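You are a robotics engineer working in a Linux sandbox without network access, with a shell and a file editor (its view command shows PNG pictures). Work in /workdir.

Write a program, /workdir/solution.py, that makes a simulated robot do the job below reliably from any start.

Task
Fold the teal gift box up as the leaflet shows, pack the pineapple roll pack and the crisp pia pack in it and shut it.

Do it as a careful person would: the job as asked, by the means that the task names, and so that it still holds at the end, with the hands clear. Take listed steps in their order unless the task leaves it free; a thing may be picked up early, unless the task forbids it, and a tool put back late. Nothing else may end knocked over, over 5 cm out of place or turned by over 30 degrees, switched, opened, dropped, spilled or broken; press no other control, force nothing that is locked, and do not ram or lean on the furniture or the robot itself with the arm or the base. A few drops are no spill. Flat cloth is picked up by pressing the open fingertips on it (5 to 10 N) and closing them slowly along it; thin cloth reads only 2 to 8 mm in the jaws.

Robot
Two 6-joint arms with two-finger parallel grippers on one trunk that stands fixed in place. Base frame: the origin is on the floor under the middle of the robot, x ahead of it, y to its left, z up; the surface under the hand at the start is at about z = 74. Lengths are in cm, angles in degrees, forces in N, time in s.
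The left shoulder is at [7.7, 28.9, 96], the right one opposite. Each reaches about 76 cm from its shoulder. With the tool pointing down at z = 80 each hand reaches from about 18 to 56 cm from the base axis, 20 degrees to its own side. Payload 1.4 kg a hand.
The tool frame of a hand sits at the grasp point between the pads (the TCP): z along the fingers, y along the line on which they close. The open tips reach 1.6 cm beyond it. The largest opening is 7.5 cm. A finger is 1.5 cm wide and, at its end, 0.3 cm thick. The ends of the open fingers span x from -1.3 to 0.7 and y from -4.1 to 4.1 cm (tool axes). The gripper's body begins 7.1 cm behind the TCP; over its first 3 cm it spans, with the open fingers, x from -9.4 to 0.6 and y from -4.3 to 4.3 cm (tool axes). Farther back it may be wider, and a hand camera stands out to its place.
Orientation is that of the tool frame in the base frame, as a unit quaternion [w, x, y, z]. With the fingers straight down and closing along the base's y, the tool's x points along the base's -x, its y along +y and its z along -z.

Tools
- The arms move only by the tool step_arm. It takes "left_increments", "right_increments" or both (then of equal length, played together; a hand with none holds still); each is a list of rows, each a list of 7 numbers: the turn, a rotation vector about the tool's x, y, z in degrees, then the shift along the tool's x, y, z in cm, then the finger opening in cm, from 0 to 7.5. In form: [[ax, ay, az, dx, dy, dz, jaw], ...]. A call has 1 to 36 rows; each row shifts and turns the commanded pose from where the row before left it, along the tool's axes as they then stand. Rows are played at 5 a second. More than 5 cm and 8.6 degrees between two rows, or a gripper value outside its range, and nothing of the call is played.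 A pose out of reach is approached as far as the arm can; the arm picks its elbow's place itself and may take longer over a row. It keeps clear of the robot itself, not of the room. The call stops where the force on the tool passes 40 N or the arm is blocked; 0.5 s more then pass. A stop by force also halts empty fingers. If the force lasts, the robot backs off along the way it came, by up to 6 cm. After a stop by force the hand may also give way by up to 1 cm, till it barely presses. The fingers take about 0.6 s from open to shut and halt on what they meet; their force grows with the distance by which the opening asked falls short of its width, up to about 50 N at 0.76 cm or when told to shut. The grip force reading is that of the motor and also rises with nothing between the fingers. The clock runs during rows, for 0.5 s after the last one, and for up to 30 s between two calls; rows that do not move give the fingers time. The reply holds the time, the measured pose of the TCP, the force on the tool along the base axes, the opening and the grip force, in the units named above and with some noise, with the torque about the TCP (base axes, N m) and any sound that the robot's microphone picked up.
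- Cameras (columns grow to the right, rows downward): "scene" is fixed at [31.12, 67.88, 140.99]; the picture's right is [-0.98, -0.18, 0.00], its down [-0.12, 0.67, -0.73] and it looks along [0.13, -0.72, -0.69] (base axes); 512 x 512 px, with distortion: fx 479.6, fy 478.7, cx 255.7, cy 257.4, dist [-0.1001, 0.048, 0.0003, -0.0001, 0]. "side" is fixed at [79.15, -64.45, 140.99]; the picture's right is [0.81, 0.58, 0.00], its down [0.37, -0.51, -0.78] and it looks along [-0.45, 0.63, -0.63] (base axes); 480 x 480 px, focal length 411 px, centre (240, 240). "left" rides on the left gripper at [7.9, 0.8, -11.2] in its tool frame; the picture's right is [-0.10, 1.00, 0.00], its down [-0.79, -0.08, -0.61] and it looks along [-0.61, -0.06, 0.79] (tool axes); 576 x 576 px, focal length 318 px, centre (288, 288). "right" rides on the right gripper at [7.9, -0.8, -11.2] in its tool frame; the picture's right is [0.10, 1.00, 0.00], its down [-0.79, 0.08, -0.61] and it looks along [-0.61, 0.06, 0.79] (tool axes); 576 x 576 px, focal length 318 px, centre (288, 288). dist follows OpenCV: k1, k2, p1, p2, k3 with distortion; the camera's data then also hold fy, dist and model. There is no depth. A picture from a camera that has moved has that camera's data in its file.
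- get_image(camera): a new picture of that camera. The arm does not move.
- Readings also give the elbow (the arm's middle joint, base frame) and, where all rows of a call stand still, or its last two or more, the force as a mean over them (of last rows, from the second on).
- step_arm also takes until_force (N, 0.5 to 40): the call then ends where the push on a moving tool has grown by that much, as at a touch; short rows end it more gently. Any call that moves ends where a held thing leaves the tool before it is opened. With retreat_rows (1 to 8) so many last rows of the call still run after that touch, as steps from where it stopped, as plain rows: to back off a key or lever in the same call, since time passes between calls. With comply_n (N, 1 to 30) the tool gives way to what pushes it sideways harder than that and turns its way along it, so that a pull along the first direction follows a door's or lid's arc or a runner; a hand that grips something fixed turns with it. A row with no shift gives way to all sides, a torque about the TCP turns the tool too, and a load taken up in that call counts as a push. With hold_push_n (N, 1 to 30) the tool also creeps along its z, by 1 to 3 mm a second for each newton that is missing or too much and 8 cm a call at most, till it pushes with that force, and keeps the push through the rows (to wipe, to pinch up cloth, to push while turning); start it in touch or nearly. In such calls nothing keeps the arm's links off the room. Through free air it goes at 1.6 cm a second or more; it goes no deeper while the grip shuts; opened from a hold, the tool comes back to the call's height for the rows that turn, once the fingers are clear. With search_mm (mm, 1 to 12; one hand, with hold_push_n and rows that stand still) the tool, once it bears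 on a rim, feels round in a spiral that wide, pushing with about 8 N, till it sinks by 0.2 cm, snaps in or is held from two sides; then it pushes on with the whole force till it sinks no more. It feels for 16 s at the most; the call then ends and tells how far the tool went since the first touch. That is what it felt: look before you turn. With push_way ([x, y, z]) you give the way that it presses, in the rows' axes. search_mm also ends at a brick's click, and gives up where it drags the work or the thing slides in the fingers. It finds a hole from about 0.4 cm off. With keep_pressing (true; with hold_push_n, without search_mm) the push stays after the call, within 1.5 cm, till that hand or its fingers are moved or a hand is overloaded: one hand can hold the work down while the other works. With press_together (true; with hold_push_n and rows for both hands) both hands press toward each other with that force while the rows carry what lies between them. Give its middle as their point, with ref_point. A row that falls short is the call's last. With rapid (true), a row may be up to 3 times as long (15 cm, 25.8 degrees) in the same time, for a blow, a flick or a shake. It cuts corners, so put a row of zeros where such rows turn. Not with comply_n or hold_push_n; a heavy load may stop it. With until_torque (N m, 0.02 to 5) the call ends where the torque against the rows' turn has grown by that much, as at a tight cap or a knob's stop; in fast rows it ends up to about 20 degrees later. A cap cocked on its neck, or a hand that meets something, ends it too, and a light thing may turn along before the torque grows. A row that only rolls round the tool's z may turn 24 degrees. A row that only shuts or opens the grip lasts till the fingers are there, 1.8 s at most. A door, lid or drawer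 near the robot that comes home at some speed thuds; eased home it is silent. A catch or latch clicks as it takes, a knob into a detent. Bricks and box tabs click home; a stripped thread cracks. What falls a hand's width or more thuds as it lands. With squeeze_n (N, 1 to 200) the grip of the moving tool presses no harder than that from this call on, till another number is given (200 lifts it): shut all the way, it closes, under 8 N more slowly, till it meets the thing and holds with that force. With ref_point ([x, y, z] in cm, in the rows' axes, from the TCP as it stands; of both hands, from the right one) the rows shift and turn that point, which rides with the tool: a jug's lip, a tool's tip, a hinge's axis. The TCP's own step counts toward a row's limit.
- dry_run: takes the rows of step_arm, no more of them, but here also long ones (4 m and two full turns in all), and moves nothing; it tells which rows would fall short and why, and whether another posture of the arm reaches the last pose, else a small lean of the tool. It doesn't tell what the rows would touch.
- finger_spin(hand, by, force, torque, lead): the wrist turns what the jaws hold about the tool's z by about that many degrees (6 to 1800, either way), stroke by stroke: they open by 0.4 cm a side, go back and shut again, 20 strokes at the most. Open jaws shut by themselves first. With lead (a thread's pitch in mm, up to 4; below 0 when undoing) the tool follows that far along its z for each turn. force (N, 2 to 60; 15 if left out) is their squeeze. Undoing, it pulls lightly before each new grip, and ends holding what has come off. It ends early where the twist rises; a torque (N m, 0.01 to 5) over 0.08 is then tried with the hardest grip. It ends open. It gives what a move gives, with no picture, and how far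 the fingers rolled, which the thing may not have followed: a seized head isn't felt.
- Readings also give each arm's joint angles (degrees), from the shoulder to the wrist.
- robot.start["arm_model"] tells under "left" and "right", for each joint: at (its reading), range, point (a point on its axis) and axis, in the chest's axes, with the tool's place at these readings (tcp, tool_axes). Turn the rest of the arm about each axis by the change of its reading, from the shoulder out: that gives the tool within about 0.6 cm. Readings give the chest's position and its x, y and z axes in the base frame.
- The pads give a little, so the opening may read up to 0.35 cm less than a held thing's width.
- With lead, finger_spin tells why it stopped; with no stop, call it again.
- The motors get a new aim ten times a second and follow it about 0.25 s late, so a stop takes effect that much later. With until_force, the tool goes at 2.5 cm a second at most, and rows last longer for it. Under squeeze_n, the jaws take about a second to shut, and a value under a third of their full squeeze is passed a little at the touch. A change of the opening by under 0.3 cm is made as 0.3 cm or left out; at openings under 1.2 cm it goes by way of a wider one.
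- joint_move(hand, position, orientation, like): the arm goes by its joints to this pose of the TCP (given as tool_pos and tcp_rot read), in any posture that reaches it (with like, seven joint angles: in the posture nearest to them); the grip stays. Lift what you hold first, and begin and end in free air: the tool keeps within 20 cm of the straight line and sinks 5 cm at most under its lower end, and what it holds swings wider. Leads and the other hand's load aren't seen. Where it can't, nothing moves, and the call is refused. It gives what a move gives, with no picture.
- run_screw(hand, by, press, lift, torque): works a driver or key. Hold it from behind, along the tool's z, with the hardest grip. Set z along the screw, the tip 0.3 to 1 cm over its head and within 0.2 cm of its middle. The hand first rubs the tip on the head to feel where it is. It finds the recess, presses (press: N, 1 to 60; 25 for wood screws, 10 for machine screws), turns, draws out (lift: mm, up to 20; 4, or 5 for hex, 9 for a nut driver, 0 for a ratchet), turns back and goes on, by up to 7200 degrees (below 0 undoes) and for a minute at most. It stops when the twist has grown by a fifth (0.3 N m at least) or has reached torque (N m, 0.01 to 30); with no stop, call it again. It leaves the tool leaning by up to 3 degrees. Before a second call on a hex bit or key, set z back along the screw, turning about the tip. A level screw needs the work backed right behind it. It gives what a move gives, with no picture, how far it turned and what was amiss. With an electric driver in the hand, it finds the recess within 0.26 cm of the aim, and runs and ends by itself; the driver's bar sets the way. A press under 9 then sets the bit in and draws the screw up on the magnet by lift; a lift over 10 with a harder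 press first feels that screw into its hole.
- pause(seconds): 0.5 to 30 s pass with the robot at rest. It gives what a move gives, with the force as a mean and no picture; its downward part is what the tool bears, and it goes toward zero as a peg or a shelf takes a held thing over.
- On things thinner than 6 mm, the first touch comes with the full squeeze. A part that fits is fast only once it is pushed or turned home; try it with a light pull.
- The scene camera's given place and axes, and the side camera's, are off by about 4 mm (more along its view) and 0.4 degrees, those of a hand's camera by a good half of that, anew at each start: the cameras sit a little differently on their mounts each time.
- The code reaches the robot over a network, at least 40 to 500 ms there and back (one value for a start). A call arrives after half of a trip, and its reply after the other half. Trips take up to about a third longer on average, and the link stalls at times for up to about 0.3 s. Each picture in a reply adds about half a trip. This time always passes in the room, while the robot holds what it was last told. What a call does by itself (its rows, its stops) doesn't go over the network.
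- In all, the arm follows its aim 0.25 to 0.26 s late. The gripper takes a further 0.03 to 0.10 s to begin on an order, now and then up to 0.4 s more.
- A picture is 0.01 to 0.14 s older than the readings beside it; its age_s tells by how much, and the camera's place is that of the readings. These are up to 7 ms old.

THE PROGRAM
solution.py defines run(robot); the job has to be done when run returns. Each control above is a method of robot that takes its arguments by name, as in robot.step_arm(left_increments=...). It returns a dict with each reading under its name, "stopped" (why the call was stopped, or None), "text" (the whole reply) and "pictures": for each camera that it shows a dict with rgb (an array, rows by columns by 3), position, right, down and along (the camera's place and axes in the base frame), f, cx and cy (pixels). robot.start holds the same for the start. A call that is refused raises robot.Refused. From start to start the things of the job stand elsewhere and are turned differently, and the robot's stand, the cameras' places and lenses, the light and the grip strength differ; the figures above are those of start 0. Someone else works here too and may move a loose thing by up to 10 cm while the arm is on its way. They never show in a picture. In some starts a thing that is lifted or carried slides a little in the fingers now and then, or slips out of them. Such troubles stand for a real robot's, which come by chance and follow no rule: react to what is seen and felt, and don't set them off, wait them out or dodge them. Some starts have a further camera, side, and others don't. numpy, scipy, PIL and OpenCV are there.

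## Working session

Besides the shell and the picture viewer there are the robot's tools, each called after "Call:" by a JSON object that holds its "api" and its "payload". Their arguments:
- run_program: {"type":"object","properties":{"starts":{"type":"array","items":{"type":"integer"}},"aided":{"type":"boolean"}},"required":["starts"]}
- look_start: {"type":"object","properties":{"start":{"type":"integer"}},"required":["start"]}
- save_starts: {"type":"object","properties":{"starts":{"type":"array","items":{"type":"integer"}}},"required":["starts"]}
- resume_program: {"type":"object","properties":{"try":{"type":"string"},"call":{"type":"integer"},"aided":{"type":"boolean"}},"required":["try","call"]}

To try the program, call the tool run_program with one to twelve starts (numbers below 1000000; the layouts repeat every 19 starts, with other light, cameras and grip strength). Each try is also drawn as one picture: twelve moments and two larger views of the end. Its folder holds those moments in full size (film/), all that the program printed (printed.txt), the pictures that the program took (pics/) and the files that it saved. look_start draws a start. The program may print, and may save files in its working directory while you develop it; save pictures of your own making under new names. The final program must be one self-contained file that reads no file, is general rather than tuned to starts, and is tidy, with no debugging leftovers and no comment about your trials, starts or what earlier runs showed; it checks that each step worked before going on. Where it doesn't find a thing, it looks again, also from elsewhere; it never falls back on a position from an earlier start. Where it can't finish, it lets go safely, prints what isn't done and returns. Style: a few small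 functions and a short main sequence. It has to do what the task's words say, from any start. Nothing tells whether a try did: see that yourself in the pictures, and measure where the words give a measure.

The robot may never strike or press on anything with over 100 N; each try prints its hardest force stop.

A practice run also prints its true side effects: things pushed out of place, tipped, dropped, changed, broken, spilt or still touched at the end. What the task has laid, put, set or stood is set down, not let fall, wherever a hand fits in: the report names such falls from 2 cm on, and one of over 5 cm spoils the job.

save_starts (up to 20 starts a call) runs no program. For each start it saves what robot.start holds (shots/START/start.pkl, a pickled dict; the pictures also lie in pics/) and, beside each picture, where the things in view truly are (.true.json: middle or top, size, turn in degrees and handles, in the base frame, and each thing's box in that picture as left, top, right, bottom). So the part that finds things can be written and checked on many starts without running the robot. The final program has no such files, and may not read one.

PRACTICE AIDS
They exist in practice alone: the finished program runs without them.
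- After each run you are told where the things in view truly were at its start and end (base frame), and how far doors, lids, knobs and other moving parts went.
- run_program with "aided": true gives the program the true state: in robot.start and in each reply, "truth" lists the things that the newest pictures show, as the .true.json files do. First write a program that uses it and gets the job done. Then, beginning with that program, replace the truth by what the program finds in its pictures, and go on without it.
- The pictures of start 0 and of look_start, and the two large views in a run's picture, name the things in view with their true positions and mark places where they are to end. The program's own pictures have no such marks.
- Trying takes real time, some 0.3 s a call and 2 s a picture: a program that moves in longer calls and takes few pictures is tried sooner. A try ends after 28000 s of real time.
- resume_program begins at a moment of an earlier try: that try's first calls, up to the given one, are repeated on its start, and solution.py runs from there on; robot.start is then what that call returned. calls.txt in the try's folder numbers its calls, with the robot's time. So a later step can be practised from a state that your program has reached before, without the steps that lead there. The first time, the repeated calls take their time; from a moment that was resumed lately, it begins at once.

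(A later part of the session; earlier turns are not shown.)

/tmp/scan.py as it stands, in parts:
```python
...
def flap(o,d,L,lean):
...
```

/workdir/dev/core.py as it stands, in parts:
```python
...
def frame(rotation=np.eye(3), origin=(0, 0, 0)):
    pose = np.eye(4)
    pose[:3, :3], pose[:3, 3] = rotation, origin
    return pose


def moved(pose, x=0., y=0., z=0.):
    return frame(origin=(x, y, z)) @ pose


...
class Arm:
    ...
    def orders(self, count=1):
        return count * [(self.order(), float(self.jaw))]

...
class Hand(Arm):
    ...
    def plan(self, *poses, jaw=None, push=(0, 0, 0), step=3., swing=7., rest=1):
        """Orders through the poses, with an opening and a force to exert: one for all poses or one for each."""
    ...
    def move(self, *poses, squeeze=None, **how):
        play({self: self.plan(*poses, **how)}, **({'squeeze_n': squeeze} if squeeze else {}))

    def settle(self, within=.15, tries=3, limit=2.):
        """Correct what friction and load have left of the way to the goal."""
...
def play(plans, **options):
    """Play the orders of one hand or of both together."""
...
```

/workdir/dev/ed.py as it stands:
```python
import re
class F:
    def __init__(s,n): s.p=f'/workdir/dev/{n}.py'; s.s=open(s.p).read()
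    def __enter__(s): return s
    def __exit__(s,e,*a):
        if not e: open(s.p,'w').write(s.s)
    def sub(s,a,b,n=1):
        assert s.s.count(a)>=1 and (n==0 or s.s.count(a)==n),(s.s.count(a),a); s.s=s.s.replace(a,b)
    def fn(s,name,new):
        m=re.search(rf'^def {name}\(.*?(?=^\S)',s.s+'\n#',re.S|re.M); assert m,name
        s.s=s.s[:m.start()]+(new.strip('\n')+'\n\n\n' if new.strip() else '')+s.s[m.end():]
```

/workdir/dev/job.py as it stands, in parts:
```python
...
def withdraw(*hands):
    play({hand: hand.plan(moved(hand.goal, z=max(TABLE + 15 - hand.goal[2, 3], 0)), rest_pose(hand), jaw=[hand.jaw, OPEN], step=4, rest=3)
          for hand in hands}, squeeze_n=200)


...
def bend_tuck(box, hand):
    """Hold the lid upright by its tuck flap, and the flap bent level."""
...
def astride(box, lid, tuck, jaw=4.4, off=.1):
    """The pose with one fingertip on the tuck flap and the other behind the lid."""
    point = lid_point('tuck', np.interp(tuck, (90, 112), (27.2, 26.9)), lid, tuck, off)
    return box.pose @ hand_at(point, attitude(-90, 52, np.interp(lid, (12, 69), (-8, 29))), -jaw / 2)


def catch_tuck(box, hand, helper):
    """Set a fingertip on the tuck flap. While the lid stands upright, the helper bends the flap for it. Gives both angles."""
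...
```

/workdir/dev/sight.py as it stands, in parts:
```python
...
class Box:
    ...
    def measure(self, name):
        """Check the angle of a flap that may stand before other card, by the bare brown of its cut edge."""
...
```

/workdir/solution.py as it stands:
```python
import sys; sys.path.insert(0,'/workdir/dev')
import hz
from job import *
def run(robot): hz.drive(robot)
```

View /tmp/a.png

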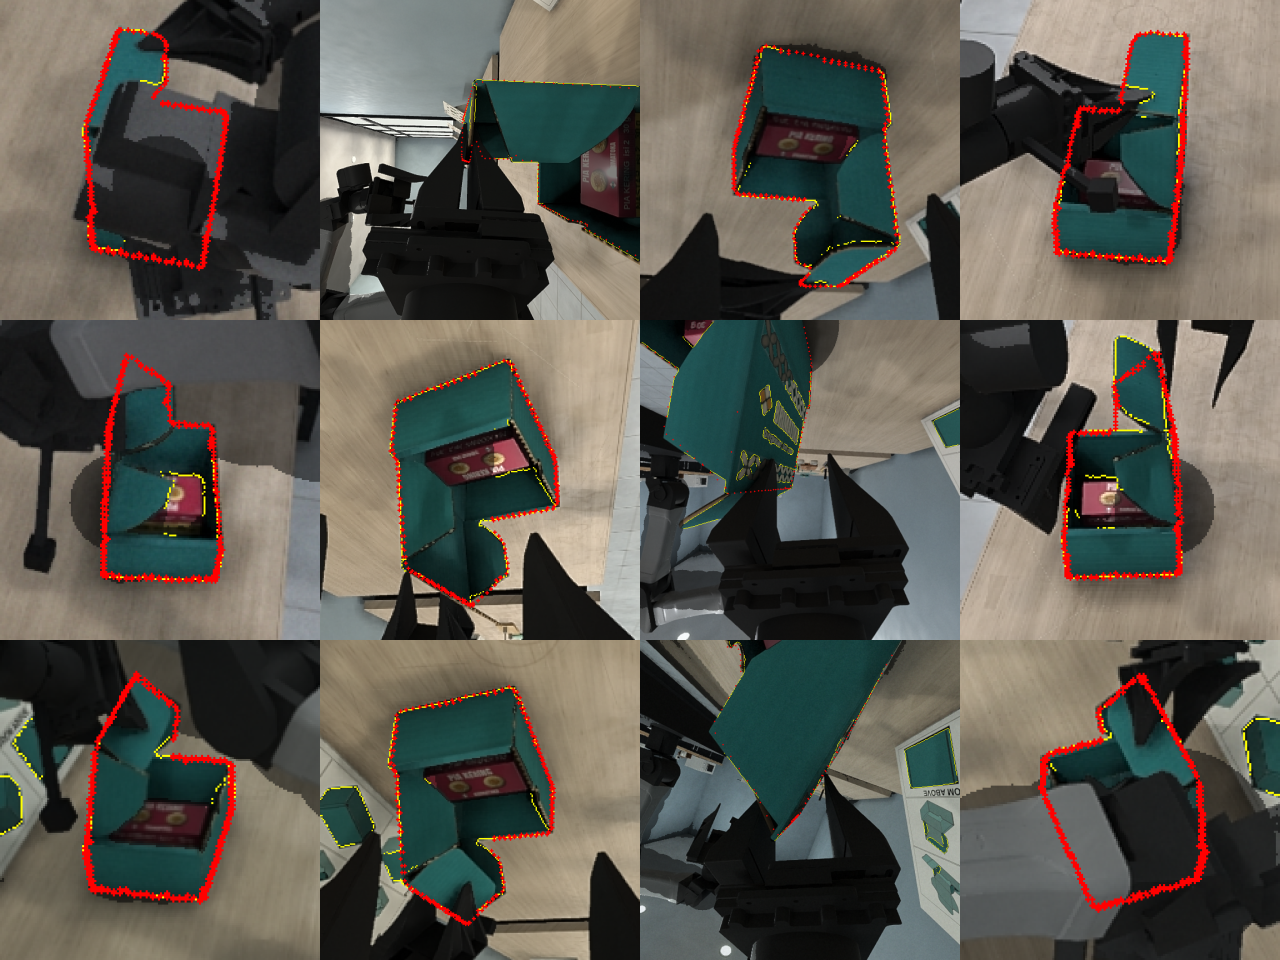

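```bash
cd /workdir && grep -E 'grip_gently|park|put_pack|take_pack' runs/112_start6/log.txt | sed -E 's/\[ +/[/g; s/ +\]/]/g; s/ +/ /g; s/ [a-z_<]*>/ /; s/\.( |\])/\1/g' | cut -c1-170; cat runs/112_start6/printed.txt; dev/lc 112 6
```

```text
== park_packs after call 28 t=42.4
#32 seek_pack:120 find_pack yellow [48 18.7 74 -27.6] true [47.8 19.1 74.9 153 0]
#36 seek_pack:120 find_pack red [57.2 -32.7 74 -55.2] true [57.2 -32.4 74.9 -55 0]
#40 seek_pack:120 find_pack red [57.3 -32.7 74 -55.2] true [57.2 -32.4 74.9 -55 0]
 41 54.2 take_pack:145 R at [12 -25 4.1] err [0.2 -0.1 0.1] w 7.49/0 F [1 0 1] gap 1.2
 42 55.4 take_pack:146 R at [11.8 -24.9 3.8] err [-0 0.1 -0.2] w 7.49/0 F [5 1 0] gap 0.7
#43 take_pack:148 fit_pack red [57.3 -32.7 74 -55.2] true [57.2 -32.4 74.9 -55 0]
 44 57.6 take_pack:150 R at [12.1 -24.8 0.8] err [0.2 0.1 0.3] w 7.49/0 F [1 -0 2] gap 1.3
 45 58.7 take_pack:151 R at [12 -25.2 0.5] err [0.1 -0.2 0] w 7.49/0 F [0 1 1] gap 1.5
 46 60.1 grip_gently:133 R at [12 -25.2 0.5] err [0.1 -0.2 0] w 5.81/0 F [-1 -0 1] gap 1.5
 47 61.5 grip_gently:134 R at [12 -25.2 0.5] err [0.1 -0.3 0] w 5.14/2 F [-1 1 2] gap 1.5
 48 64.2 park:172 R at [-8.8 -31.3 1.8] err [-0.2 -0.2 -0.1] w 5.14/2 F [3 -1 -2] gap 0.7
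 49 66.0 park:173 R at [-9 -31.1 0.2] err [-0.4 -0.1 -0.2] w 5.14/3 F [-1 1 4] gap 0.7
 50 67.8 park:174 R at [-9 -31.1 0.1] err [-0.4 -0 -0.3] w 7.49/0 F [-0 1 2] gap 0.6
 51 72.1 withdraw:52 R at [-9.9 -15.9 22.9] err [-0.1 -0 -0.1] w 7.49/0 F [-4 1 -3] gap 0.5
#55 seek_pack:120 find_pack red [37.7 -39.9 74 0] true [37.8 -39.7 74.9 0 0]
#59 seek_pack:120 find_pack yellow [48.1 18.7 74 -27.6] true [47.8 19.1 74.9 153 0]
 60 79.9 take_pack:145 L at [7.6 26.9 3.8] err [-0.4 0 -0.2] w 7.49/0 F [0 0 1] gap 0.6
 61 81.1 take_pack:146 L at [8.1 26.8 4.1] err [0.1 0.1 0.1] w 7.49/0 F [-4 2 1] gap 1.0
#62 take_pack:148 fit_pack yellow [48.1 18.5 74 -27.6] true [47.8 19.1 74.9 153 0]
 63 83.3 take_pack:150 L at [7.9 26.7 0.5] err [-0.1 0.1 0] w 7.49/0 F [0 1 2] gap 0.8
 64 84.6 grip_gently:133 L at [8 26.7 0.5] err [-0 0.1 -0] w 5.81/0 F [0 0 3] gap 0.8
 65 86.2 grip_gently:134 L at [8 26.7 0.5] err [0 0.1 -0] w 4.54/3 F [1 1 3] gap 0.8
 66 89.0 park:172 L at [-0.3 48.4 1.7] err [-0.4 -0.1 -0.2] w 4.54/2 F [2 0 -3] gap 0.4
 67 90.7 park:173 L at [-0.3 48.2 0.2] err [-0.4 -0.3 -0.2] w 4.54/2 F [0 -1 4] gap 0.7
 68 92.5 park:174 L at [-0.4 47.4 0.3] err [-0.5 -1.1 -0.1] w 7.44/0 F [-3 -4 11] gap 1.1
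 69 97.0 withdraw:52 L at [-4.3 33.9 22.7] err [-0.2 0.1 -0.3] w 7.49/0 F [-3 -1 -3] gap 0.7
#73 seek_pack:120 find_pack yellow None true [37.4 39.7 74.9 179 0]
 74 102.2 seek_pack:118 L at [-1.6 40.6 17.8] err [-0.3 -0 -0.2] w 7.49/0 F [-4 -0 -2] gap 0.6 R at [-8.7 -23.1 17.8] err [-0.1 -0.1 -0.2] w 7.49/0 F [-3 1 -2] gap 0.4
#78 seek_pack:120 find_pack yellow [37.9 39.7 74 0] true [37.4 39.7 74.9 179 0]
#475 seek_pack:120 find_pack yellow None true [37.4 39.7 74.9 179 0]
 476 791.5 seek_pack:118 L at [-4.1 31.9 17.9] err [-0.4 -0.1 -0.1] w 7.27/0 F [-3 -1 -2] gap 0.7 R at [-5.3 -31.9 17.9] err [-0.2 0.2 -0.1] w 7.49/0 F [-3 1 -2] gap 0.6
#480 seek_pack:120 find_pack yellow [37.9 39.7 74 0] true [37.4 39.7 74.9 179 0]
 481 795.8 take_pack:145 L at [-3.6 39.4 3.8] err [-0.6 -0.2 -0.2] w 7.27/0 F [0 -0 2] gap 0.5
 482 797.0 take_pack:146 L at [-2.8 39.6 4] err [0.1 0 0] w 7.27/0 F [-1 -2 1] gap 1.2
#483 take_pack:148 fit_pack yellow [37.6 39.7 74 -0.8] true [37.4 39.7 74.9 179 0]
 484 799.1 take_pack:150 L at [-3.7 39.6 0.5] err [-0.5 -0 -0] w 7.27/0 F [0 -1 1] gap 0.5
 485 800.3 take_pack:151 L at [-3.2 39.6 0.4] err [0 0 -0.1] w 7.27/0 F [-3 -1 2] gap 1.0
 486 801.6 grip_gently:133 L at [-3.1 39.7 0.4] err [0.1 0 -0.1] w 5.76/0 F [-4 -0 1] gap 1.0
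 487 803.2 grip_gently:134 L at [-3 39.8 0.5] err [0.2 0.1 -0] w 4.63/0 F [-1 -0 1] gap 0.9
! #487 grip_gently:134 stopped in row 2 (left hand): the held thing left the tool; the commanded pose is now the measured one []
 488 804.2 grip_gently:134 R at [-5.3 -32 17.9] err [-0.2 0 -0.1] w 7.49/0 F [-3 1 -2] gap 0.5
 489 805.4 grip_gently:133 L at [-2.7 39.8 0.4] err [0.5 0.2 -0.1] w 5.83/0 F [-3 -1 2] gap 0.5
 490 806.7 grip_gently:134 L at [-2.7 39.8 0.4] err [0.5 0.2 -0.1] w 4.56/1 F [-3 -1 2] gap 0.5
 491 811.1 put_pack:481 L at [-2.9 3.9 8.9] err [-0.1 -0.1 -0] w 4.56/1 F [-2 3 -0] gap 0.2
 492 812.5 put_pack:482 L at [-1.1 -0 8] err [-0.2 -0 0.1] w 4.56/1 F [-2 4 -0] gap 0.3
 493 813.6 put_pack:483 L at [-0.7 0.1 8] err [0.1 0.1 0.1] w 4.56/1 F [-2 2 0] gap 0.9
#494 put_pack:484 [40.4 -0.1 2.1] d[0.3 -0.6 0.1] q0.76 LT=81/86 LI=98/93 RT=81/86 RI=98/93 LW=18.
#497 put_pack:485 fit_pack yellow [39.8 0.2 81.7 1.3] true [40.3 0.9 81.7 -179 2]
 498 818.0 put_pack:490 L at [-0.4 0.1 2] err [-0.1 0.1 0] w 4.56/0 F [-1 -0 2] gap 1.0
 499 820.2 put_pack:491 L at [0.8 -0.4 1] err [0.5 -0.4 0.4] w 4.56/1 F [-2 1 3] gap 1.4
 500 821.4 put_pack:492 L at [0.4 -0.3 0.7] err [0.1 -0.3 0.1] w 4.56/1 F [0 -0 2] gap 2.3
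 501 823.1 put_pack:493 L at [0.2 -0.2 0.5] err [-0.2 -0.2 -0.1] w 6.36/0 F [0 0 2] gap 2.0
 502 826.5 put_pack:494 L at [-3.6 16.1 13.5] err [-0.1 0.1 0.2] w 6.36/0 F [2 -4 1] gap 0.2
 503 830.1 withdraw:52 L at [-5.6 25.4 22.7] err [-0.1 0.1 -0.3] w 7.25/0 F [-3 -1 -2] gap 0.6
#504 put_pack:496 [41.1 -0.1 1.5] d[0.2 -0.5 -0.5] q0.61 LT=81/86 LI=98/93 RT=81/86 RI=98/93 LW=18.
#511 seek_pack:120 find_pack red [38 -40.1 74 -0.8] true [37.8 -39.7 74.9 0 0]
 512 837.2 take_pack:145 R at [-6 -39.9 3.9] err [-0.4 -0.1 -0.1] w 7.49/0 F [0 0 2] gap 0.5
 513 838.3 take_pack:146 R at [-5.2 -39.9 4] err [0.4 -0 0] w 7.49/0 F [-1 0 1] gap 0.8
 514 839.6 take_pack:146 R at [-5.7 -39.8 3.9] err [-0.1 0 -0.1] w 7.49/0 F [4 -1 -2] gap 0.5
#515 take_pack:148 fit_pack red [37.8 -40.1 74 -0.8] true [37.8 -39.7 74.9 0 0]
 516 841.8 take_pack:150 R at [-6.1 -40 0.4] err [-0.2 -0.1 -0.1] w 7.49/0 F [-0 -0 1] gap 0.5
 517 843.1 grip_gently:133 R at [-6 -40.1 0.4] err [-0.2 -0.1 -0.1] w 5.78/0 F [-0 1 2] gap 0.5
 518 845.0 grip_gently:134 R at [-6 -40.1 0.4] err [-0.2 -0.1 -0.1] w 5.14/3 F [1 0 1] gap 0.6
! #518 grip_gently:134 stopped in row 2 (right hand): the held thing left the tool; the commanded pose is now the measured one []
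 519 846.0 grip_gently:134 L at [-6.6 25.4 22.8] err [-0.1 0.1 -0.2] w 7.25/0 F [-2 -2 -3] gap 0.5
 520 847.8 put_pack:481 R at [-5.5 -38.6 2.7] err [-1 -34.6 -6.2] w 5.14/2 F [1 0 -1] gap 34.7
! #520 put_pack:481 stopped in row 2 (right hand): the held thing left the tool; the commanded pose is now the measured one []
 521 848.7 put_pack:481 L at [-6.6 25.4 22.9] err [-0.1 0.1 -0.1] w 7.25/0 F [-2 -2 -3] gap 0.4
 522 852.7 put_pack:481 R at [-3.7 -3.6 8.8] err [-0.2 0.4 -0.1] w 5.14/3 F [-4 -3 -1] gap 0.3
 523 854.1 put_pack:482 R at [-1.9 0.1 7.9] err [-0.4 0.1 -0.1] w 5.14/3 F [-3 -4 -0] gap 0.4
 524 855.2 put_pack:483 R at [-1.5 -0.1 8] err [-0 -0.1 -0] w 5.14/3 F [-4 -3 -0] gap 0.7
#525 put_pack:484 [41.1 0.1 1] d[0.2 -0.3 -1] q0.56 LT=81/86 LI=98/93 RT=81/86 RI=98/93 LW=19.
#528 put_pack:485 fit_pack red [40.7 -0.2 81.6 1.4] true [40.8 0 82.2 3 1]
 529 859.7 put_pack:490 R at [-1.2 -0 3.9] err [-0 -0 0.1] w 5.14/3 F [0 1 1] gap 1.1
 530 861.9 put_pack:491 R at [-0.3 0 2.6] err [0.2 0 0.2] w 5.14/3 F [-1 1 1] gap 1.3
 531 863.6 put_pack:493 R at [-0.2 -0 2.5] err [0.3 -0 0.2] w 6.43/0 F [0 -0 1] gap 1.2
 532 866.8 put_pack:494 R at [-4.2 -16.1 13.4] err [0.1 -0.1 0] w 6.43/0 F [2 3 1] gap 0.3
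 533 870.4 withdraw:52 R at [-7.8 -25 22.8] err [-0.2 -0.1 -0.2] w 7.44/0 F [-4 0 -2] gap 0.5
#534 put_pack:496 [41.6 -0 1.4] d[0.2 -0.4 -0.6] q0.65 LT=81/86 LI=98/93 RT=81/86 RI=98/93 LW=19.
Trouble while trying to shut the lid: the tuck flap has slipped from the finger
Trouble while trying to shut the lid: the tuck flap has slipped from the finger
Trouble while trying to shut the lid: the tuck flap has slipped from the finger
STOP in close_box could not shut the lid
--- 112_start6
== close_box after call 590 t=993.7
#596 hold_tuck [42.2 0.2 -0.2] tk=6.
#603 bend_tuck [42.1 0.3 1.3] tk=90/86
#619 guide_tuck [37.8 -0.5 9.8] lid=10/6 tk=119/50
#631 close_box [36.5 -0.4 12.6] lid=7/4 tk=49.
#640 hold_tuck [37.1 -0.4 12.5] lid=7. tk=49.
#646 bend_tuck [37.4 -0.3 14.4] tk=85.
#660 guide_tuck [33.5 -1.8 23.4] lid=11/8 tk=120?/50
#672 close_box [32.3 -2.1 26.7] lid=10/7 tk=50.
#681 guide_tuck [32.5 -2.1 25.9] lid=27. tk=117.
#688 guide_tuck [32.5 -2.1 25.9] lid=26. tk=122?/128
#694 back_up [32.4 -2.2 24.3] lid=27/23 tk=122/128
#701 guide_tuck [32.5 -2.4 21.1] lid=22/16 tk=119?/143
#713 close_box [31.1 2.6 -6.2] lid=10. tk=114?/67
== STOP could not shut the lid
```

```bash
cd /workdir && ls runs/112_start6/pics | sed -n 1,400p | grep -v json | tr '\n' ' ' | cut -c1-1500; sed -n 60,82p runs/112_start6/calls.txt | cut -c1-200
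```

```text
000_left.png 000_right.png 000_scene.png 000_side.png 002_scene.png 003_right.png 004_left.png 005_side.png 006_scene.png 007_right.png 008_left.png 009_side.png 012_left.png 013_right.png 015_left.png 017_right.png 019_left.png 020_right.png 023_left.png 024_right.png 028_left.png 029_right.png 032_left.png 033_right.png 035_scene.png 036_right.png 037_left.png 038_side.png 039_scene.png 040_right.png 041_left.png 042_side.png 043_scene.png 044_right.png 045_left.png 046_side.png 050_right.png 062_scene.png 063_right.png 064_left.png 065_side.png 066_scene.png 067_right.png 068_left.png 069_side.png 073_left.png 083_scene.png 084_right.png 085_left.png 086_side.png 088_scene.png 089_right.png 090_left.png 091_side.png 092_scene.png 093_right.png 094_left.png 095_side.png 098_scene.png 099_right.png 100_left.png 101_side.png 112_scene.png 113_right.png 114_left.png 115_side.png 117_scene.png 118_right.png 119_left.png 120_side.png 127_scene.png 128_right.png 129_left.png 130_side.png 134_scene.png 135_right.png 136_left.png 137_side.png 152_scene.png 153_right.png 154_left.png 155_side.png 157_scene.png 158_right.png 159_left.png 160_side.png 168_scene.png 169_right.png 170_left.png 171_side.png 177_scene.png 178_right.png 179_left.png 180_side.png 192_scene.png 193_right.png 194_left.png 195_side.png 207_scene.png 208_right.png 209_left.png 210_side.png 213_scene.png 214_right.png 215_left.png 216_side.png 223_scene.png 224_right.png 225_left.png 226_side.png 229_scene.png 2
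60 79.9 s step_arm
61 81.1 s step_arm
62 81.3 s get_image
63 83.3 s step_arm
64 84.6 s step_arm
65 86.2 s step_arm
66 89.0 s step_arm
67 90.7 s step_arm
68 92.5 s step_arm
69 97.0 s step_arm
70 97.3 s get_image
71 97.6 s get_image
72 98.0 s get_image
73 98.4 s get_image
74 102.2 s step_arm
75 102.5 s get_image
76 102.9 s get_image
77 103.2 s get_image
78 103.6 s get_image
79 104.1 s get_image
80 104.5 s get_image
81 104.9 s get_image
82 105.3 s get_image
```

```bash
cd /workdir && cat > /tmp/m.py <<'E'
import sys,cv2,numpy as np
d=sys.argv[1]; ims=[cv2.resize(cv2.imread(f'/workdir/runs/{d}/pics/{n}.png'),(480,480)) for n in sys.argv[2:]]
while len(ims)%3: ims.append(np.zeros_like(ims[0]))
cv2.imwrite('/tmp/a.png',np.vstack([np.hstack(ims[i:i+3]) for i in range(0,len(ims),3)]))
E
cp /tmp/m.py dev/pics.py; dev/py dev/pics.py 112_start6 083_scene 085_left 086_side 088_scene 090_left 091_side
```

```text
(no output)
```

View /tmp/a.png

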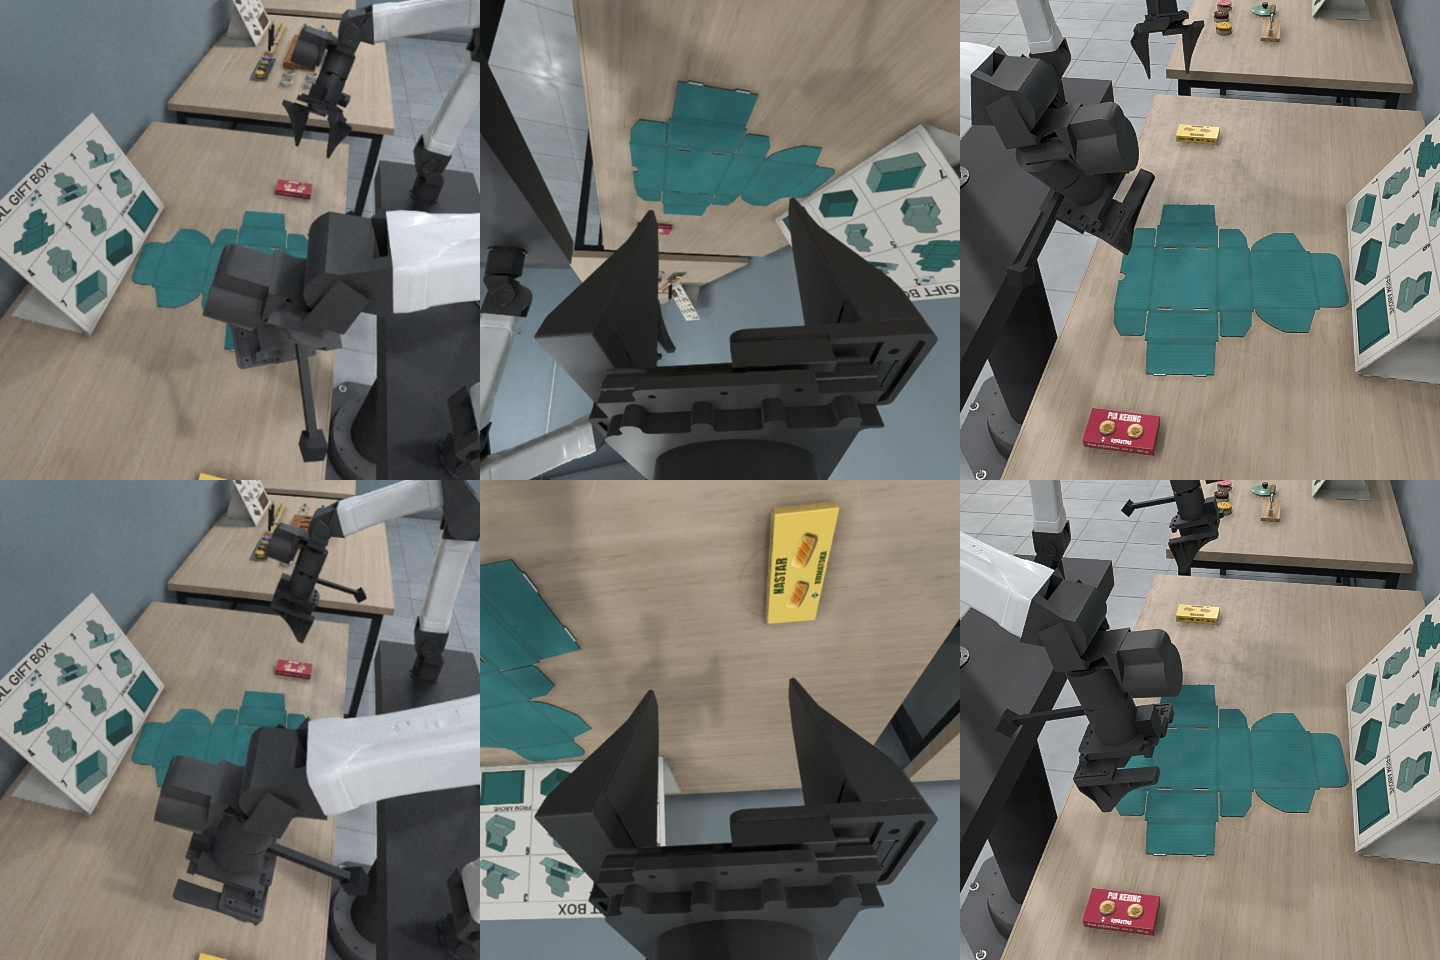

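```bash
cd /workdir; printf 'def run(robot):\n    print([t for t in robot.get_image(camera="side")["truth"] if "pine" in t["name"]])\n' > solution.py
```

```text
(no output)
```

Call:
{"api": "resume_program", "payload": {"try": "112_start6", "call": 69, "aided": true}}

```text
start 6: the program ran to its end; ended at 97 s after 1 calls; force stops 0; side effects: none; picture: runs/113_start6/film.png
truly, at the start (base frame, cm): teal gift box middle [41.7, -7.7, 74.1], turned -83.0 degrees; pineapple roll pack middle [47.8, 19.1, 74.9], turned 153.0 degrees; teal gift box inside top [42.1, -7.7, 74.3], turned -83.0 degrees; crisp pia pack middle [57.2, -32.4, 74.9], turned -55.0 degrees; teal gift box left front ear middle [31.7, 1.8, 74.1], turned to -0.0 degrees (shut 90.0, open 0.0); teal gift box left wall top middle [40.0, 7.0, 74.1], turned to 0.0 degrees (shut 90.0, open 0.0); teal gift box left inner wall middle [39.6, 10.3, 74.1], turned to 0.0 degrees (shut 90.0, open 0.0); teal gift box left outer wall middle [40.4, 3.6, 74.1], turned to -0.0 degrees (shut 90.0, open 0.0); teal gift box front wall middle [32.9, -8.8, 74.1], turned to 0.0 degrees (shut 90.0, open 0.0); teal gift box left back ear middle [49.2, 3.9, 74.1], turned to 0.0 degrees (shut 90.0, open 0.0); teal gift box right front ear middle [34.2, -19.3, 74.1], turned to -0.0 degrees (shut 90.0, open 0.0); teal gift box back wall middle [50.6, -6.6, 74.1], turned to -0.0 degrees (shut 90.0, open 0.0); teal gift box right outer wall middle [43.1, -19.0, 74.1], turned to -0.0 degrees (shut 90.0, open 0.0); teal gift box left lid wing middle [58.3, 3.8, 74.1], turned to 0.0 degrees (shut 90.0, open 0.0); teal gift box right wall top middle [43.5, -22.4, 74.1], turned to 0.0 degrees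 (shut 90.0, open 0.0); teal gift box right back ear middle [51.8, -17.2, 74.1], turned to 0.0 degrees (shut 90.0, open 0.0)
truly, at the end (base frame, cm): teal gift box middle [41.7, -7.7, 74.1], turned -83.0 degrees; pineapple roll pack middle [37.4, 39.7, 74.9], turned 179.0 degrees; teal gift box inside top [42.1, -7.7, 74.3], turned -83.0 degrees; crisp pia pack middle [37.8, -39.7, 74.9], turned 0.0 degrees; teal gift box right front ear middle [34.2, -19.3, 74.1], turned to -0.0 degrees (shut 90.0, open 0.0); teal gift box right wall top middle [43.5, -22.4, 74.1], turned to 0.0 degrees (shut 90.0, open 0.0); teal gift box right inner wall middle [43.9, -25.7, 74.1], turned to 0.0 degrees (shut 90.0, open 0.0); teal gift box right outer wall middle [43.1, -19.0, 74.1], turned to -0.0 degrees (shut 90.0, open 0.0); teal gift box front wall middle [32.9, -8.8, 74.1], turned to 0.0 degrees (shut 90.0, open 0.0); teal gift box left inner wall middle [39.6, 10.3, 74.1], turned to 0.0 degrees (shut 90.0, open 0.0); teal gift box left wall top middle [40.0, 7.0, 74.1], turned to 0.0 degrees (shut 90.0, open 0.0); teal gift box right back ear middle [51.8, -17.2, 74.1], turned to 0.0 degrees (shut 90.0, open 0.0); teal gift box left outer wall middle [40.4, 3.6, 74.1], turned to -0.0 degrees (shut 90.0, open 0.0); teal gift box left front ear middle [31.7, 1.8, 74.1], turned to -0.0 degrees (shut 90.0, open 0.0); teal gift box back wall middle [50.6, -6.6, 74.1], turned to -0.0 degrees (shut 90.0, open 0.0); teal gift box left back ear middle [49.2, 3.9, 74.1], turned to 0.0 degrees (shut 90.0, open 0.0)
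truly, parts that move: teal gift box left front ear turns from 90 (shut) to 0 (open) degrees: -0 at the start, -0 to -0 on the way, -0 at the end; teal gift box left wall top turns from 90 (shut) to 0 (open) degrees: 0 at the start, 0 to 0 on the way, 0 at the end; teal gift box left inner wall turns from 90 (shut) to 0 (open) degrees: 0 at the start, 0 to 0 on the way, 0 at the end; teal gift box left outer wall turns from 90 (shut) to 0 (open) degrees: -0 at the start, -0 to -0 on the way, -0 at the end; teal gift box front wall turns from 90 (shut) to 0 (open) degrees: 0 at the start, 0 to 0 on the way, 0 at the end; teal gift box left back ear turns from 90 (shut) to 0 (open) degrees: 0 at the start, 0 to 0 on the way, 0 at the end; teal gift box right front ear turns from 90 (shut) to 0 (open) degrees: -0 at the start, -0 to -0 on the way, -0 at the end; teal gift box back wall turns from 90 (shut) to 0 (open) degrees: -0 at the start, -0 to -0 on the way, -0 at the end
[{'name': 'pineapple roll pack', 'centre': [37.4, 39.7, 74.9], 'size': [10.0, 5.2, 1.8], 'yaw': 179.0, 'tilt': 0, 'foot_top_z': [74.0, 75.8]}]
```

```bash
cd /workdir && cat > /tmp/e.py <<'E'
from ed import *
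with F('job') as f:
    f.fn('catch_tuck','''def catch_tuck(box, hand, helper):
    """Set a fingertip on the tuck flap. While the lid stands upright, the helper bends the flap for it. Gives both angles."""
    box.measure('tuck')
    upright = box['lid'] < 10
    if upright:
        bend_tuck(box, helper)
    lid, tuck = box['lid'], 88 if upright else box['tuck']
    hand.move(moved(astride(box, lid, tuck, 5.8, 2), -3, 13, 2), astride(box, lid, tuck, 5.8, 1.2), jaw=5.8, squeeze=200, step=2)
    hand.settle(.25, 2)
    if upright:
        hand.move(astride(box, lid, tuck, 5.8, -.1), step=.4, push=-3 * EZ, rest=3)
        play({helper: helper.plan(helper.goal, jaw=6.5), hand: hand.orders(2) + hand.plan(astride(box, lid + 6, 110, 5.4), jaw=5.4, step=.5, push=-3 * EZ, rest=3)},
             squeeze_n=200)
        helper.move(helper.goal @ frame(origin=-6 * EZ), step=1)
        withdraw(helper)
        return lid + 6, 110
    hand.move(astride(box, lid, tuck, 5.8), astride(box, lid + 8, tuck + 5, 5.8), step=.4, push=-EZ, rest=3)
    return lid + 8, tuck + 5
''')
E
dev/py /tmp/e.py; dev/harness "parent='112',first='close_box',deep=('catch_tuck','guide_tuck','shut_lid')"
```

```text
import sys; sys.path.insert(0,'/workdir/dev')
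import hz
from job import *
def run(robot): hz.drive(robot,parent='112',first='close_box',deep=('catch_tuck','guide_tuck','shut_lid'))
```

Call:
{"api": "resume_program", "payload": {"try": "112_start6", "call": 590, "aided": true}}

```text
start 6: the program ran to its end; ended at 1154 s after 96 calls; force stops 0; side effects: gift nastar broken; picture: runs/114_start6/film.png
truly, at the start (base frame, cm): teal gift box middle [41.7, -7.7, 74.1], turned -83.0 degrees; pineapple roll pack middle [47.8, 19.1, 74.9], turned 153.0 degrees; teal gift box inside top [42.1, -7.7, 74.3], turned -83.0 degrees; crisp pia pack middle [57.2, -32.4, 74.9], turned -55.0 degrees; teal gift box left front ear middle [31.7, 1.8, 74.1], turned to -0.0 degrees (shut 90.0, open 0.0); teal gift box left wall top middle [40.0, 7.0, 74.1], turned to 0.0 degrees (shut 90.0, open 0.0); teal gift box left inner wall middle [39.6, 10.3, 74.1], turned to 0.0 degrees (shut 90.0, open 0.0); teal gift box left outer wall middle [40.4, 3.6, 74.1], turned to -0.0 degrees (shut 90.0, open 0.0); teal gift box front wall middle [32.9, -8.8, 74.1], turned to 0.0 degrees (shut 90.0, open 0.0); teal gift box left back ear middle [49.2, 3.9, 74.1], turned to 0.0 degrees (shut 90.0, open 0.0); teal gift box right front ear middle [34.2, -19.3, 74.1], turned to -0.0 degrees (shut 90.0, open 0.0); teal gift box back wall middle [50.6, -6.6, 74.1], turned to -0.0 degrees (shut 90.0, open 0.0); teal gift box right outer wall middle [43.1, -19.0, 74.1], turned to -0.0 degrees (shut 90.0, open 0.0); teal gift box left lid wing middle [58.3, 3.8, 74.1], turned to 0.0 degrees (shut 90.0, open 0.0); teal gift box right wall top middle [43.5, -22.4, 74.1], turned to 0.0 degrees (shut 90.0, open 0.0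); teal gift box right back ear middle [51.8, -17.2, 74.1], turned to 0.0 degrees (shut 90.0, open 0.0)
truly, at the end (base frame, cm): teal gift box left wall top middle [43.4, 8.9, 80.3], turned to 86.2 degrees (shut 90.0, open 0.0); teal gift box right wall top middle [41.5, -7.0, 80.3], turned to 86.0 degrees (shut 90.0, open 0.0); teal gift box left outer wall middle [43.4, 9.2, 77.2], turned to 89.6 degrees (shut 90.0, open 0.0); teal gift box left inner wall middle [43.3, 8.5, 77.3], turned to 93.1 degrees (shut 90.0, open 0.0); teal gift box left lid wing middle [43.3, 7.9, 77.8], turned to 94.2 degrees (shut 90.0, open 0.0); teal gift box right outer wall middle [41.5, -7.4, 77.2], turned to 89.6 degrees (shut 90.0, open 0.0); teal gift box right inner wall middle [41.6, -6.7, 77.3], turned to 93.3 degrees (shut 90.0, open 0.0); teal gift box lid middle [42.5, 0.9, 80.0], turned to 91.1 degrees (shut 90.0, open 0.0); teal gift box front wall middle [36.5, 1.6, 77.2], turned to 89.2 degrees (shut 90.0, open 0.0); teal gift box back wall middle [48.2, 0.3, 77.2], turned to 91.2 degrees (shut 90.0, open 0.0)
truly, parts that move: teal gift box left front ear turns from 90 (shut) to 0 (open) degrees: -0 at the start, -24.8 to 159.1 on the way, 89.5 at the end; teal gift box left wall top turns from 90 (shut) to 0 (open) degrees: 0 at the start, 0 to 98.7 on the way, 86.2 at the end; teal gift box left inner wall turns from 90 (shut) to 0 (open) degrees: 0 at the start, 0 to 109.7 on the way, 93.1 at the end; teal gift box left outer wall turns from 90 (shut) to 0 (open) degrees: -0 at the start, -0.1 to 90.4 on the way, 89.6 at the end; teal gift box front wall turns from 90 (shut) to 0 (open) degrees: 0 at the start, 0 to 146.9 on the way, 89.2 at the end; teal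 gift box left back ear turns from 90 (shut) to 0 (open) degrees: 0 at the start, -26.7 to 160.5 on the way, 89.5 at the end; teal gift box right front ear turns from 90 (shut) to 0 (open) degrees: -0 at the start, -25.8 to 152.9 on the way, 89.5 at the end; teal gift box back wall turns from 90 (shut) to 0 (open) degrees: -0 at the start, -0 to 147.2 on the way, 91.2 at the end
```

```bash
cd /workdir && dev/ll 114 6 600 720 | sed -E 's/ (L|R)(T|I|W)=[^ ]*//g'
```

```text
600 bend_tuck:560 R at [3 -3.6 17.3] err [-0.7 0.8 -0.4] w 0.22/59 F [0 1 4] gap 3.4
 true [41 2.9 -7 0] F=90 B=90 LO=90 RO=90 lid=7 tk=77
602 bend_tuck:561 R at [3.8 -4.2 17.6] err [0 0.1 -0.1] w 0.22/59 F [-3 0 3] gap 2.6
 true [41 2.9 -7 0] tk=79
#605 bend_tuck:563 [41.9 1.7 -9.5] d[0.1 -0.1 -0.5] tilt 2.0 q0.63 lid=7 tk=80.
609 catch_tuck:598 L at [3.6 1.9 18.5] err [-0.1 -0.1 0.2] w 5.81/0 F [-6 2 -1] gap 0.7
 true [41.8 1.7 -9 2] 
611 catch_tuck:601 L at [3.5 1.6 17.6] err [-0.3 -0.4 0.6] w 5.81/1 F [3 0 8] gap 3.1
 true [41.8 1.7 -9 2] tk=80
613 catch_tuck:602 L at [2.3 2 15.8] err [-0.7 0.1 0.4] w 5.42/1 F [5 0 7] gap 1.5 R at [3.2 -4.6 18.4] err [0.5 -0.2 0.7] w 6.46/0 F [-2 -2 1] gap 0.7
 true [42.3 1.5 -6 0] LFe=90 lid=16 tk=89
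615 catch_tuck:604 R at [0.8 -9 18.7] err [1.7 0 0.9] w 6.46/0 F [1 3 -4] gap 0.2
 true [42.4 1.4 -6 0] B=91 tk=90
617 withdraw:52 R at [-3.6 -27.8 22.9] err [-0.2 -0.1 -0.1] w 7.37/0 F [-4 2 -3] gap 0.5
 true [42.4 1.4 -6 0] 
619 guide_tuck:620 L at [0.9 1.9 14.3] err [-0.4 0 0] w 4.44/0 F [3 0 3] gap 1.0
 true [42.4 1.4 -6 0] lid=24 tk=105
621 guide_tuck:622 L at [1.2 1.9 14.4] err [-0.1 -0.1 0.1] w 4.44/0 F [0 1 1] gap 1.4
 true [42.4 1.4 -6 0] tk=107
#624 guide_tuck:625 [42.6 0.9 -6.7] d[0.2 -0.5 -0.7] q0.79 lid=24 tk=107.
628 guide_tuck:620 L at [-0.5 2.4 12.7] err [-0.1 0.5 -0.3] w 4.44/1 F [2 0 3] gap 0.5
 true [42.4 1.4 -6 0] lid=31 tk=116
630 guide_tuck:622 L at [-0.3 2.2 12.8] err [0.1 0.2 -0.1] w 4.44/0 F [-3 2 1] gap 1.3
 true [42.6 1.1 -6 0] lid=30
#632 guide_tuck:625 [42.8 0.6 -6.7] d[0.2 -0.5 -0.7] q0.79 lid=32 tk=115.
636 back_up:579 R at [7.9 -0.7 3.8] err [-0.5 0.6 0.5] w 0.00/45 F [-6 -2 1] gap 1.2
 true [42.6 1.1 -6 0] 
638 back_up:580 R at [6.6 -1 3] err [0.3 0.1 -0.3] w 0.00/45 F [7 0 -1] gap 0.9
 true [42.6 1 -6 0] 
#640 back_up:582 [42.8 0.6 -6.5] d[0.2 -0.4 -0.5] q0.91 lid=31 tk=115.
644 guide_tuck:620 L at [-1.7 2.4 10.5] err [0.4 0.3 0.2] w 4.44/1 F [1 1 4] gap 0.5
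 true [42.6 1 -6 0] lid=46 tk=121
646 guide_tuck:622 L at [-1.7 2.3 10.5] err [0.4 0.2 0.2] w 4.37/2 F [-4 3 1] gap 1.2
 true [42.6 1 -6 0] 
648 guide_tuck:622 L at [-1.8 2.2 10.5] err [0.3 0.1 0.1] w 4.37/2 F [0 3 6] gap 2.1
 true [42.6 1 -6 0] 
#650 guide_tuck:625 [42.7 0.6 -7.6] d[0.1 -0.4 -1.6] q0.87 lid=49/46 tk=119?/122
654 guide_tuck:620 L at [-2.3 2.2 8.5] err [0.6 0.1 0.5] w 4.39/1 F [-1 2 6] gap 1.8
 true [42.6 1 -6 0] lid=60 tk=124
656 guide_tuck:622 L at [-2.5 2.1 8.4] err [0.4 0 0.4] w 4.39/3 F [-2 3 5] gap 2.7
 true [42.6 1 -6 0] 
658 guide_tuck:622 L at [-2.8 2.1 7.9] err [0.2 0 -0.1] w 4.39/3 F [-2 3 5] gap 2.7
 true [42.6 1 -6 0] lid=66 tk=121
#660 guide_tuck:625 [42.7 0.7 -7.8] d[0.1 -0.3 -1.8] q0.87 lid=68 tk=118?/121
664 shut_lid:640 L at [-3.2 2.1 7.9] err [0.6 0 0.2] w 5.11/1 F [-2 0 3] gap 2.2
 true [42.5 0.9 -6 0] lid=72 tk=102
666 shut_lid:640 L at [-3.2 2.1 7.9] err [0.6 0 0.2] w 5.11/1 F [-2 1 2] gap 2.2
 true [42.5 0.9 -6 0] 
#668 shut_lid:641 [42.6 0.6 -7.8] d[0.1 -0.3 -1.8] q0.86 lid=71 tk=95?/102
672 shut_lid:643 L at [-4.4 2.4 6.4] err [0 0.4 -0.5] w 6.00/0 F [-4 0 8] gap 3.1
 true [42.5 0.9 -6 0] lid=91 tk=88
674 shut_lid:644 L at [-4.4 2.4 6.6] err [0 0.4 -0.3] w 6.00/0 F [-1 0 3] gap 1.6
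 true [42.5 0.9 -6 0] 
677 shut_lid:646 L at [-4.5 2.2 13.8] err [-0.1 0.2 -0.2] w 6.00/0 F [0 1 -3] gap 1.6
 true [42.5 0.9 -6 0] 
679 shut_lid:647 R at [10.5 -15.1 8] err [0 -0.5 -0.3] w 0.00/45 F [-2 0 -2] gap 1.8
 true [42.4 0.9 -7 0] 
681 withdraw:52 L at [-12 23.2 23.2] err [-0.2 0.2 0.2] w 7.49/0 F [-1 0 -3] gap 0.8 R at [-5.3 -26.5 23.4] err [-0.3 0.1 0.4] w 7.49/0 F [2 0 2] gap 0.7
 true [42.4 0.9 -7 0] 
#683 shut_lid:649 [42.6 0.5 -7.3] d[0.2 -0.4 -0.3] q0.50 lid=110/91 tk=89?.
== end after call 686 t=1152.1
```

```bash
cd /workdir && printf 'def run(robot):\n    print([t for t in robot.get_image(camera="side")["truth"] if "pine" in t["name"]])\n' > solution.py; grep -h -A1 'grip_gently:13[3-9]' runs/11[12]_start*/log.txt | grep -E 'grip_gently:(134|139)' | sed -E 's/.*> *grip_gently:[0-9]+ //; s/at .* w /w /; s/ F .*//; s/\(.*//' | tr '\n' ';'
```

```text
R w 5.16/4;L w 4.65/4;stopped in row 2 ;R w 7.45/0;L w 4.64/3;stopped in row 2 ;R w 7.50/0;R w 5.16/4;R w 5.14/2;L w 4.64/2;stopped in row 2 ;R w 7.50/0;L w 4.62/3;stopped in row 2 ;R w 7.50/0;R w 5.14/2;R w 5.15/3;L w 4.65/3;stopped in row 2 ;R w 7.46/0;L w 4.64/3;stopped in row 2 ;R w 7.50/0;R w 5.15/2;R w 5.21/7;L w 4.52/2;stopped in row 1 ;R w 7.49/0;L w 4.55/3;L w 4.62/2;stopped in row 2 ;R w 7.49/0;R w 5.12/2;R w 5.15/2;L w 4.64/2;stopped in row 2 ;R w 7.49/0;L w 4.64/2;stopped in row 2 ;R w 7.49/0;R w 5.15/3;stopped in row 2 ;L w 7.33/0;R w 5.15/2;L w 4.62/2;stopped in row 2 ;R w 7.50/0;L w 4.62/2;stopped in row 2 ;R w 7.50/0;R w 5.15/2;R w 5.15/3;L w 4.65/3;L w 4.69/2;stopped in row 2 ;R w 7.50/0;R w 5.15/2;R w 5.13/2;L w 4.52/4;stopped in row 1 ;R w 7.51/0;L w 4.52/3;R w 5.15/2;L w 4.64/2;stopped in row 2 ;R w 7.49/0;R w 5.14/2;L w 4.64/2;stopped in row 2 ;R w 7.50/0;L w 4.72/1;stopped in row 1 ;R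 w 7.50/0;stopped in row 1 ;L w 4.64/1;L w 4.64/1;L w 4.56/1;stopped in row 2 ;R w 7.50/0;R w 5.15/2;stopped in row 2 ;L w 7.26/0;R w 5.14/3;L w 4.64/2;stopped in row 2 ;R w 7.50/0;R w 5.14/2;L w 4.54/3;L w 4.63/0;stopped in row 2 ;R w 7.49/0;L w 4.56/1;R w 5.14/3;stopped in row 2 ;L w 7.25/0;R w 5.14/3;stopped in row 2 ;L w 7.50/0;L w 4.63/2;stopped in row 2 ;R w 7.50/0;L w 4.63/2;stopped in row 2 ;R w 7.50/0;R w 5.14/2;R w 5.14/2;L w 4.64/2;stopped in row 2 ;R w 7.50/0;L w 4.62/2;stopped in row 2 ;R w 7.48/0;R w 5.12/3;
```

Call:
{"api": "resume_program", "payload": {"try": "112_start6", "call": 493, "aided": true}}

```text
start 6: the program ran to its end; ended at 814 s after 1 calls; force stops 0; side effects: gift nastar broken; gift nastar is still touched; picture: runs/115_start6/film.png
truly, at the start (base frame, cm): teal gift box middle [41.7, -7.7, 74.1], turned -83.0 degrees; pineapple roll pack middle [47.8, 19.1, 74.9], turned 153.0 degrees; teal gift box inside top [42.1, -7.7, 74.3], turned -83.0 degrees; crisp pia pack middle [57.2, -32.4, 74.9], turned -55.0 degrees; teal gift box left front ear middle [31.7, 1.8, 74.1], turned to -0.0 degrees (shut 90.0, open 0.0); teal gift box left wall top middle [40.0, 7.0, 74.1], turned to 0.0 degrees (shut 90.0, open 0.0); teal gift box left inner wall middle [39.6, 10.3, 74.1], turned to 0.0 degrees (shut 90.0, open 0.0); teal gift box left outer wall middle [40.4, 3.6, 74.1], turned to -0.0 degrees (shut 90.0, open 0.0); teal gift box front wall middle [32.9, -8.8, 74.1], turned to 0.0 degrees (shut 90.0, open 0.0); teal gift box left back ear middle [49.2, 3.9, 74.1], turned to 0.0 degrees (shut 90.0, open 0.0); teal gift box right front ear middle [34.2, -19.3, 74.1], turned to -0.0 degrees (shut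 90.0, open 0.0); teal gift box back wall middle [50.6, -6.6, 74.1], turned to -0.0 degrees (shut 90.0, open 0.0); teal gift box right outer wall middle [43.1, -19.0, 74.1], turned to -0.0 degrees (shut 90.0, open 0.0); teal gift box left lid wing middle [58.3, 3.8, 74.1], turned to 0.0 degrees (shut 90.0, open 0.0); teal gift box right wall top middle [43.5, -22.4, 74.1], turned to 0.0 degrees (shut 90.0, open 0.0); teal gift box right back ear middle [51.8, -17.2, 74.1], turned to 0.0 degrees (shut 90.0, open 0.0)
truly, at the end (base frame, cm): teal gift box middle [40.1, 0.5, 74.1], turned -88.0 degrees; pineapple roll pack middle [40.3, 0.9, 81.7], turned -179.0 degrees; teal gift box inside top [40.5, 0.5, 74.3], turned -88.0 degrees; crisp pia pack middle [37.8, -39.7, 74.9], turned 0.0 degrees; teal gift box lid middle [46.0, 0.7, 86.0], turned to 0.6 degrees (shut 90.0, open 0.0); teal gift box front wall middle [34.2, 0.3, 77.2], turned to 89.3 degrees (shut 90.0, open 0.0); teal gift box left wall top middle [39.9, 8.5, 80.3], turned to 86.2 degrees (shut 90.0, open 0.0); teal gift box right wall top middle [40.4, -7.5, 80.3], turned to 86.0 degrees (shut 90.0, open 0.0); teal gift box back wall middle [46.0, 0.7, 77.2], turned to 89.6 degrees (shut 90.0, open 0.0); teal gift box left inner wall middle [39.9, 8.1, 77.3], turned to 93.1 degrees (shut 90.0, open 0.0); teal gift box right inner wall middle [40.4, -7.2, 77.3], turned to 93.3 degrees (shut 90.0, open 0.0); teal gift box left outer wall middle [39.9, 8.8, 77.2], turned to 89.6 degrees (shut 90.0, open 0.0); teal gift box right outer wall middle [40.4, -7.9, 77.2], turned to 89.6 degrees (shut 90.0, open 0.0); teal gift box right front ear middle [37.1, -7.6, 77.1], turned to 89.5 degrees (shut 90.0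, open 0.0); teal gift box left lid wing middle [45.1, 10.0, 86.1], turned to 17.3 degrees (shut 90.0, open 0.0); teal gift box right lid wing middle [46.4, -8.8, 86.1], turned to -0.8 degrees (shut 90.0, open 0.0)
truly, parts that move: teal gift box left front ear turns from 90 (shut) to 0 (open) degrees: -0 at the start, -24.8 to 159.1 on the way, 89.5 at the end; teal gift box left wall top turns from 90 (shut) to 0 (open) degrees: 0 at the start, 0 to 98.7 on the way, 86.2 at the end; teal gift box left inner wall turns from 90 (shut) to 0 (open) degrees: 0 at the start, 0 to 109.7 on the way, 93.1 at the end; teal gift box left outer wall turns from 90 (shut) to 0 (open) degrees: -0 at the start, -0.1 to 90.4 on the way, 89.6 at the end; teal gift box front wall turns from 90 (shut) to 0 (open) degrees: 0 at the start, 0 to 146.9 on the way, 89.3 at the end; teal gift box left back ear turns from 90 (shut) to 0 (open) degrees: 0 at the start, -26.7 to 160.5 on the way, 89.5 at the end; teal gift box right front ear turns from 90 (shut) to 0 (open) degrees: -0 at the start, -25.8 to 152.9 on the way, 89.5 at the end; teal gift box back wall turns from 90 (shut) to 0 (open) degrees: -0 at the start, -0 to 147.2 on the way, 89.6 at the end
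[{'name': 'pineapple roll pack', 'centre': [40.3, 0.9, 81.7], 'size': [10.0, 5.2, 1.8], 'yaw': -179.0, 'tilt': 2, 'foot_top_z': [80.6, 82.8]}]
```

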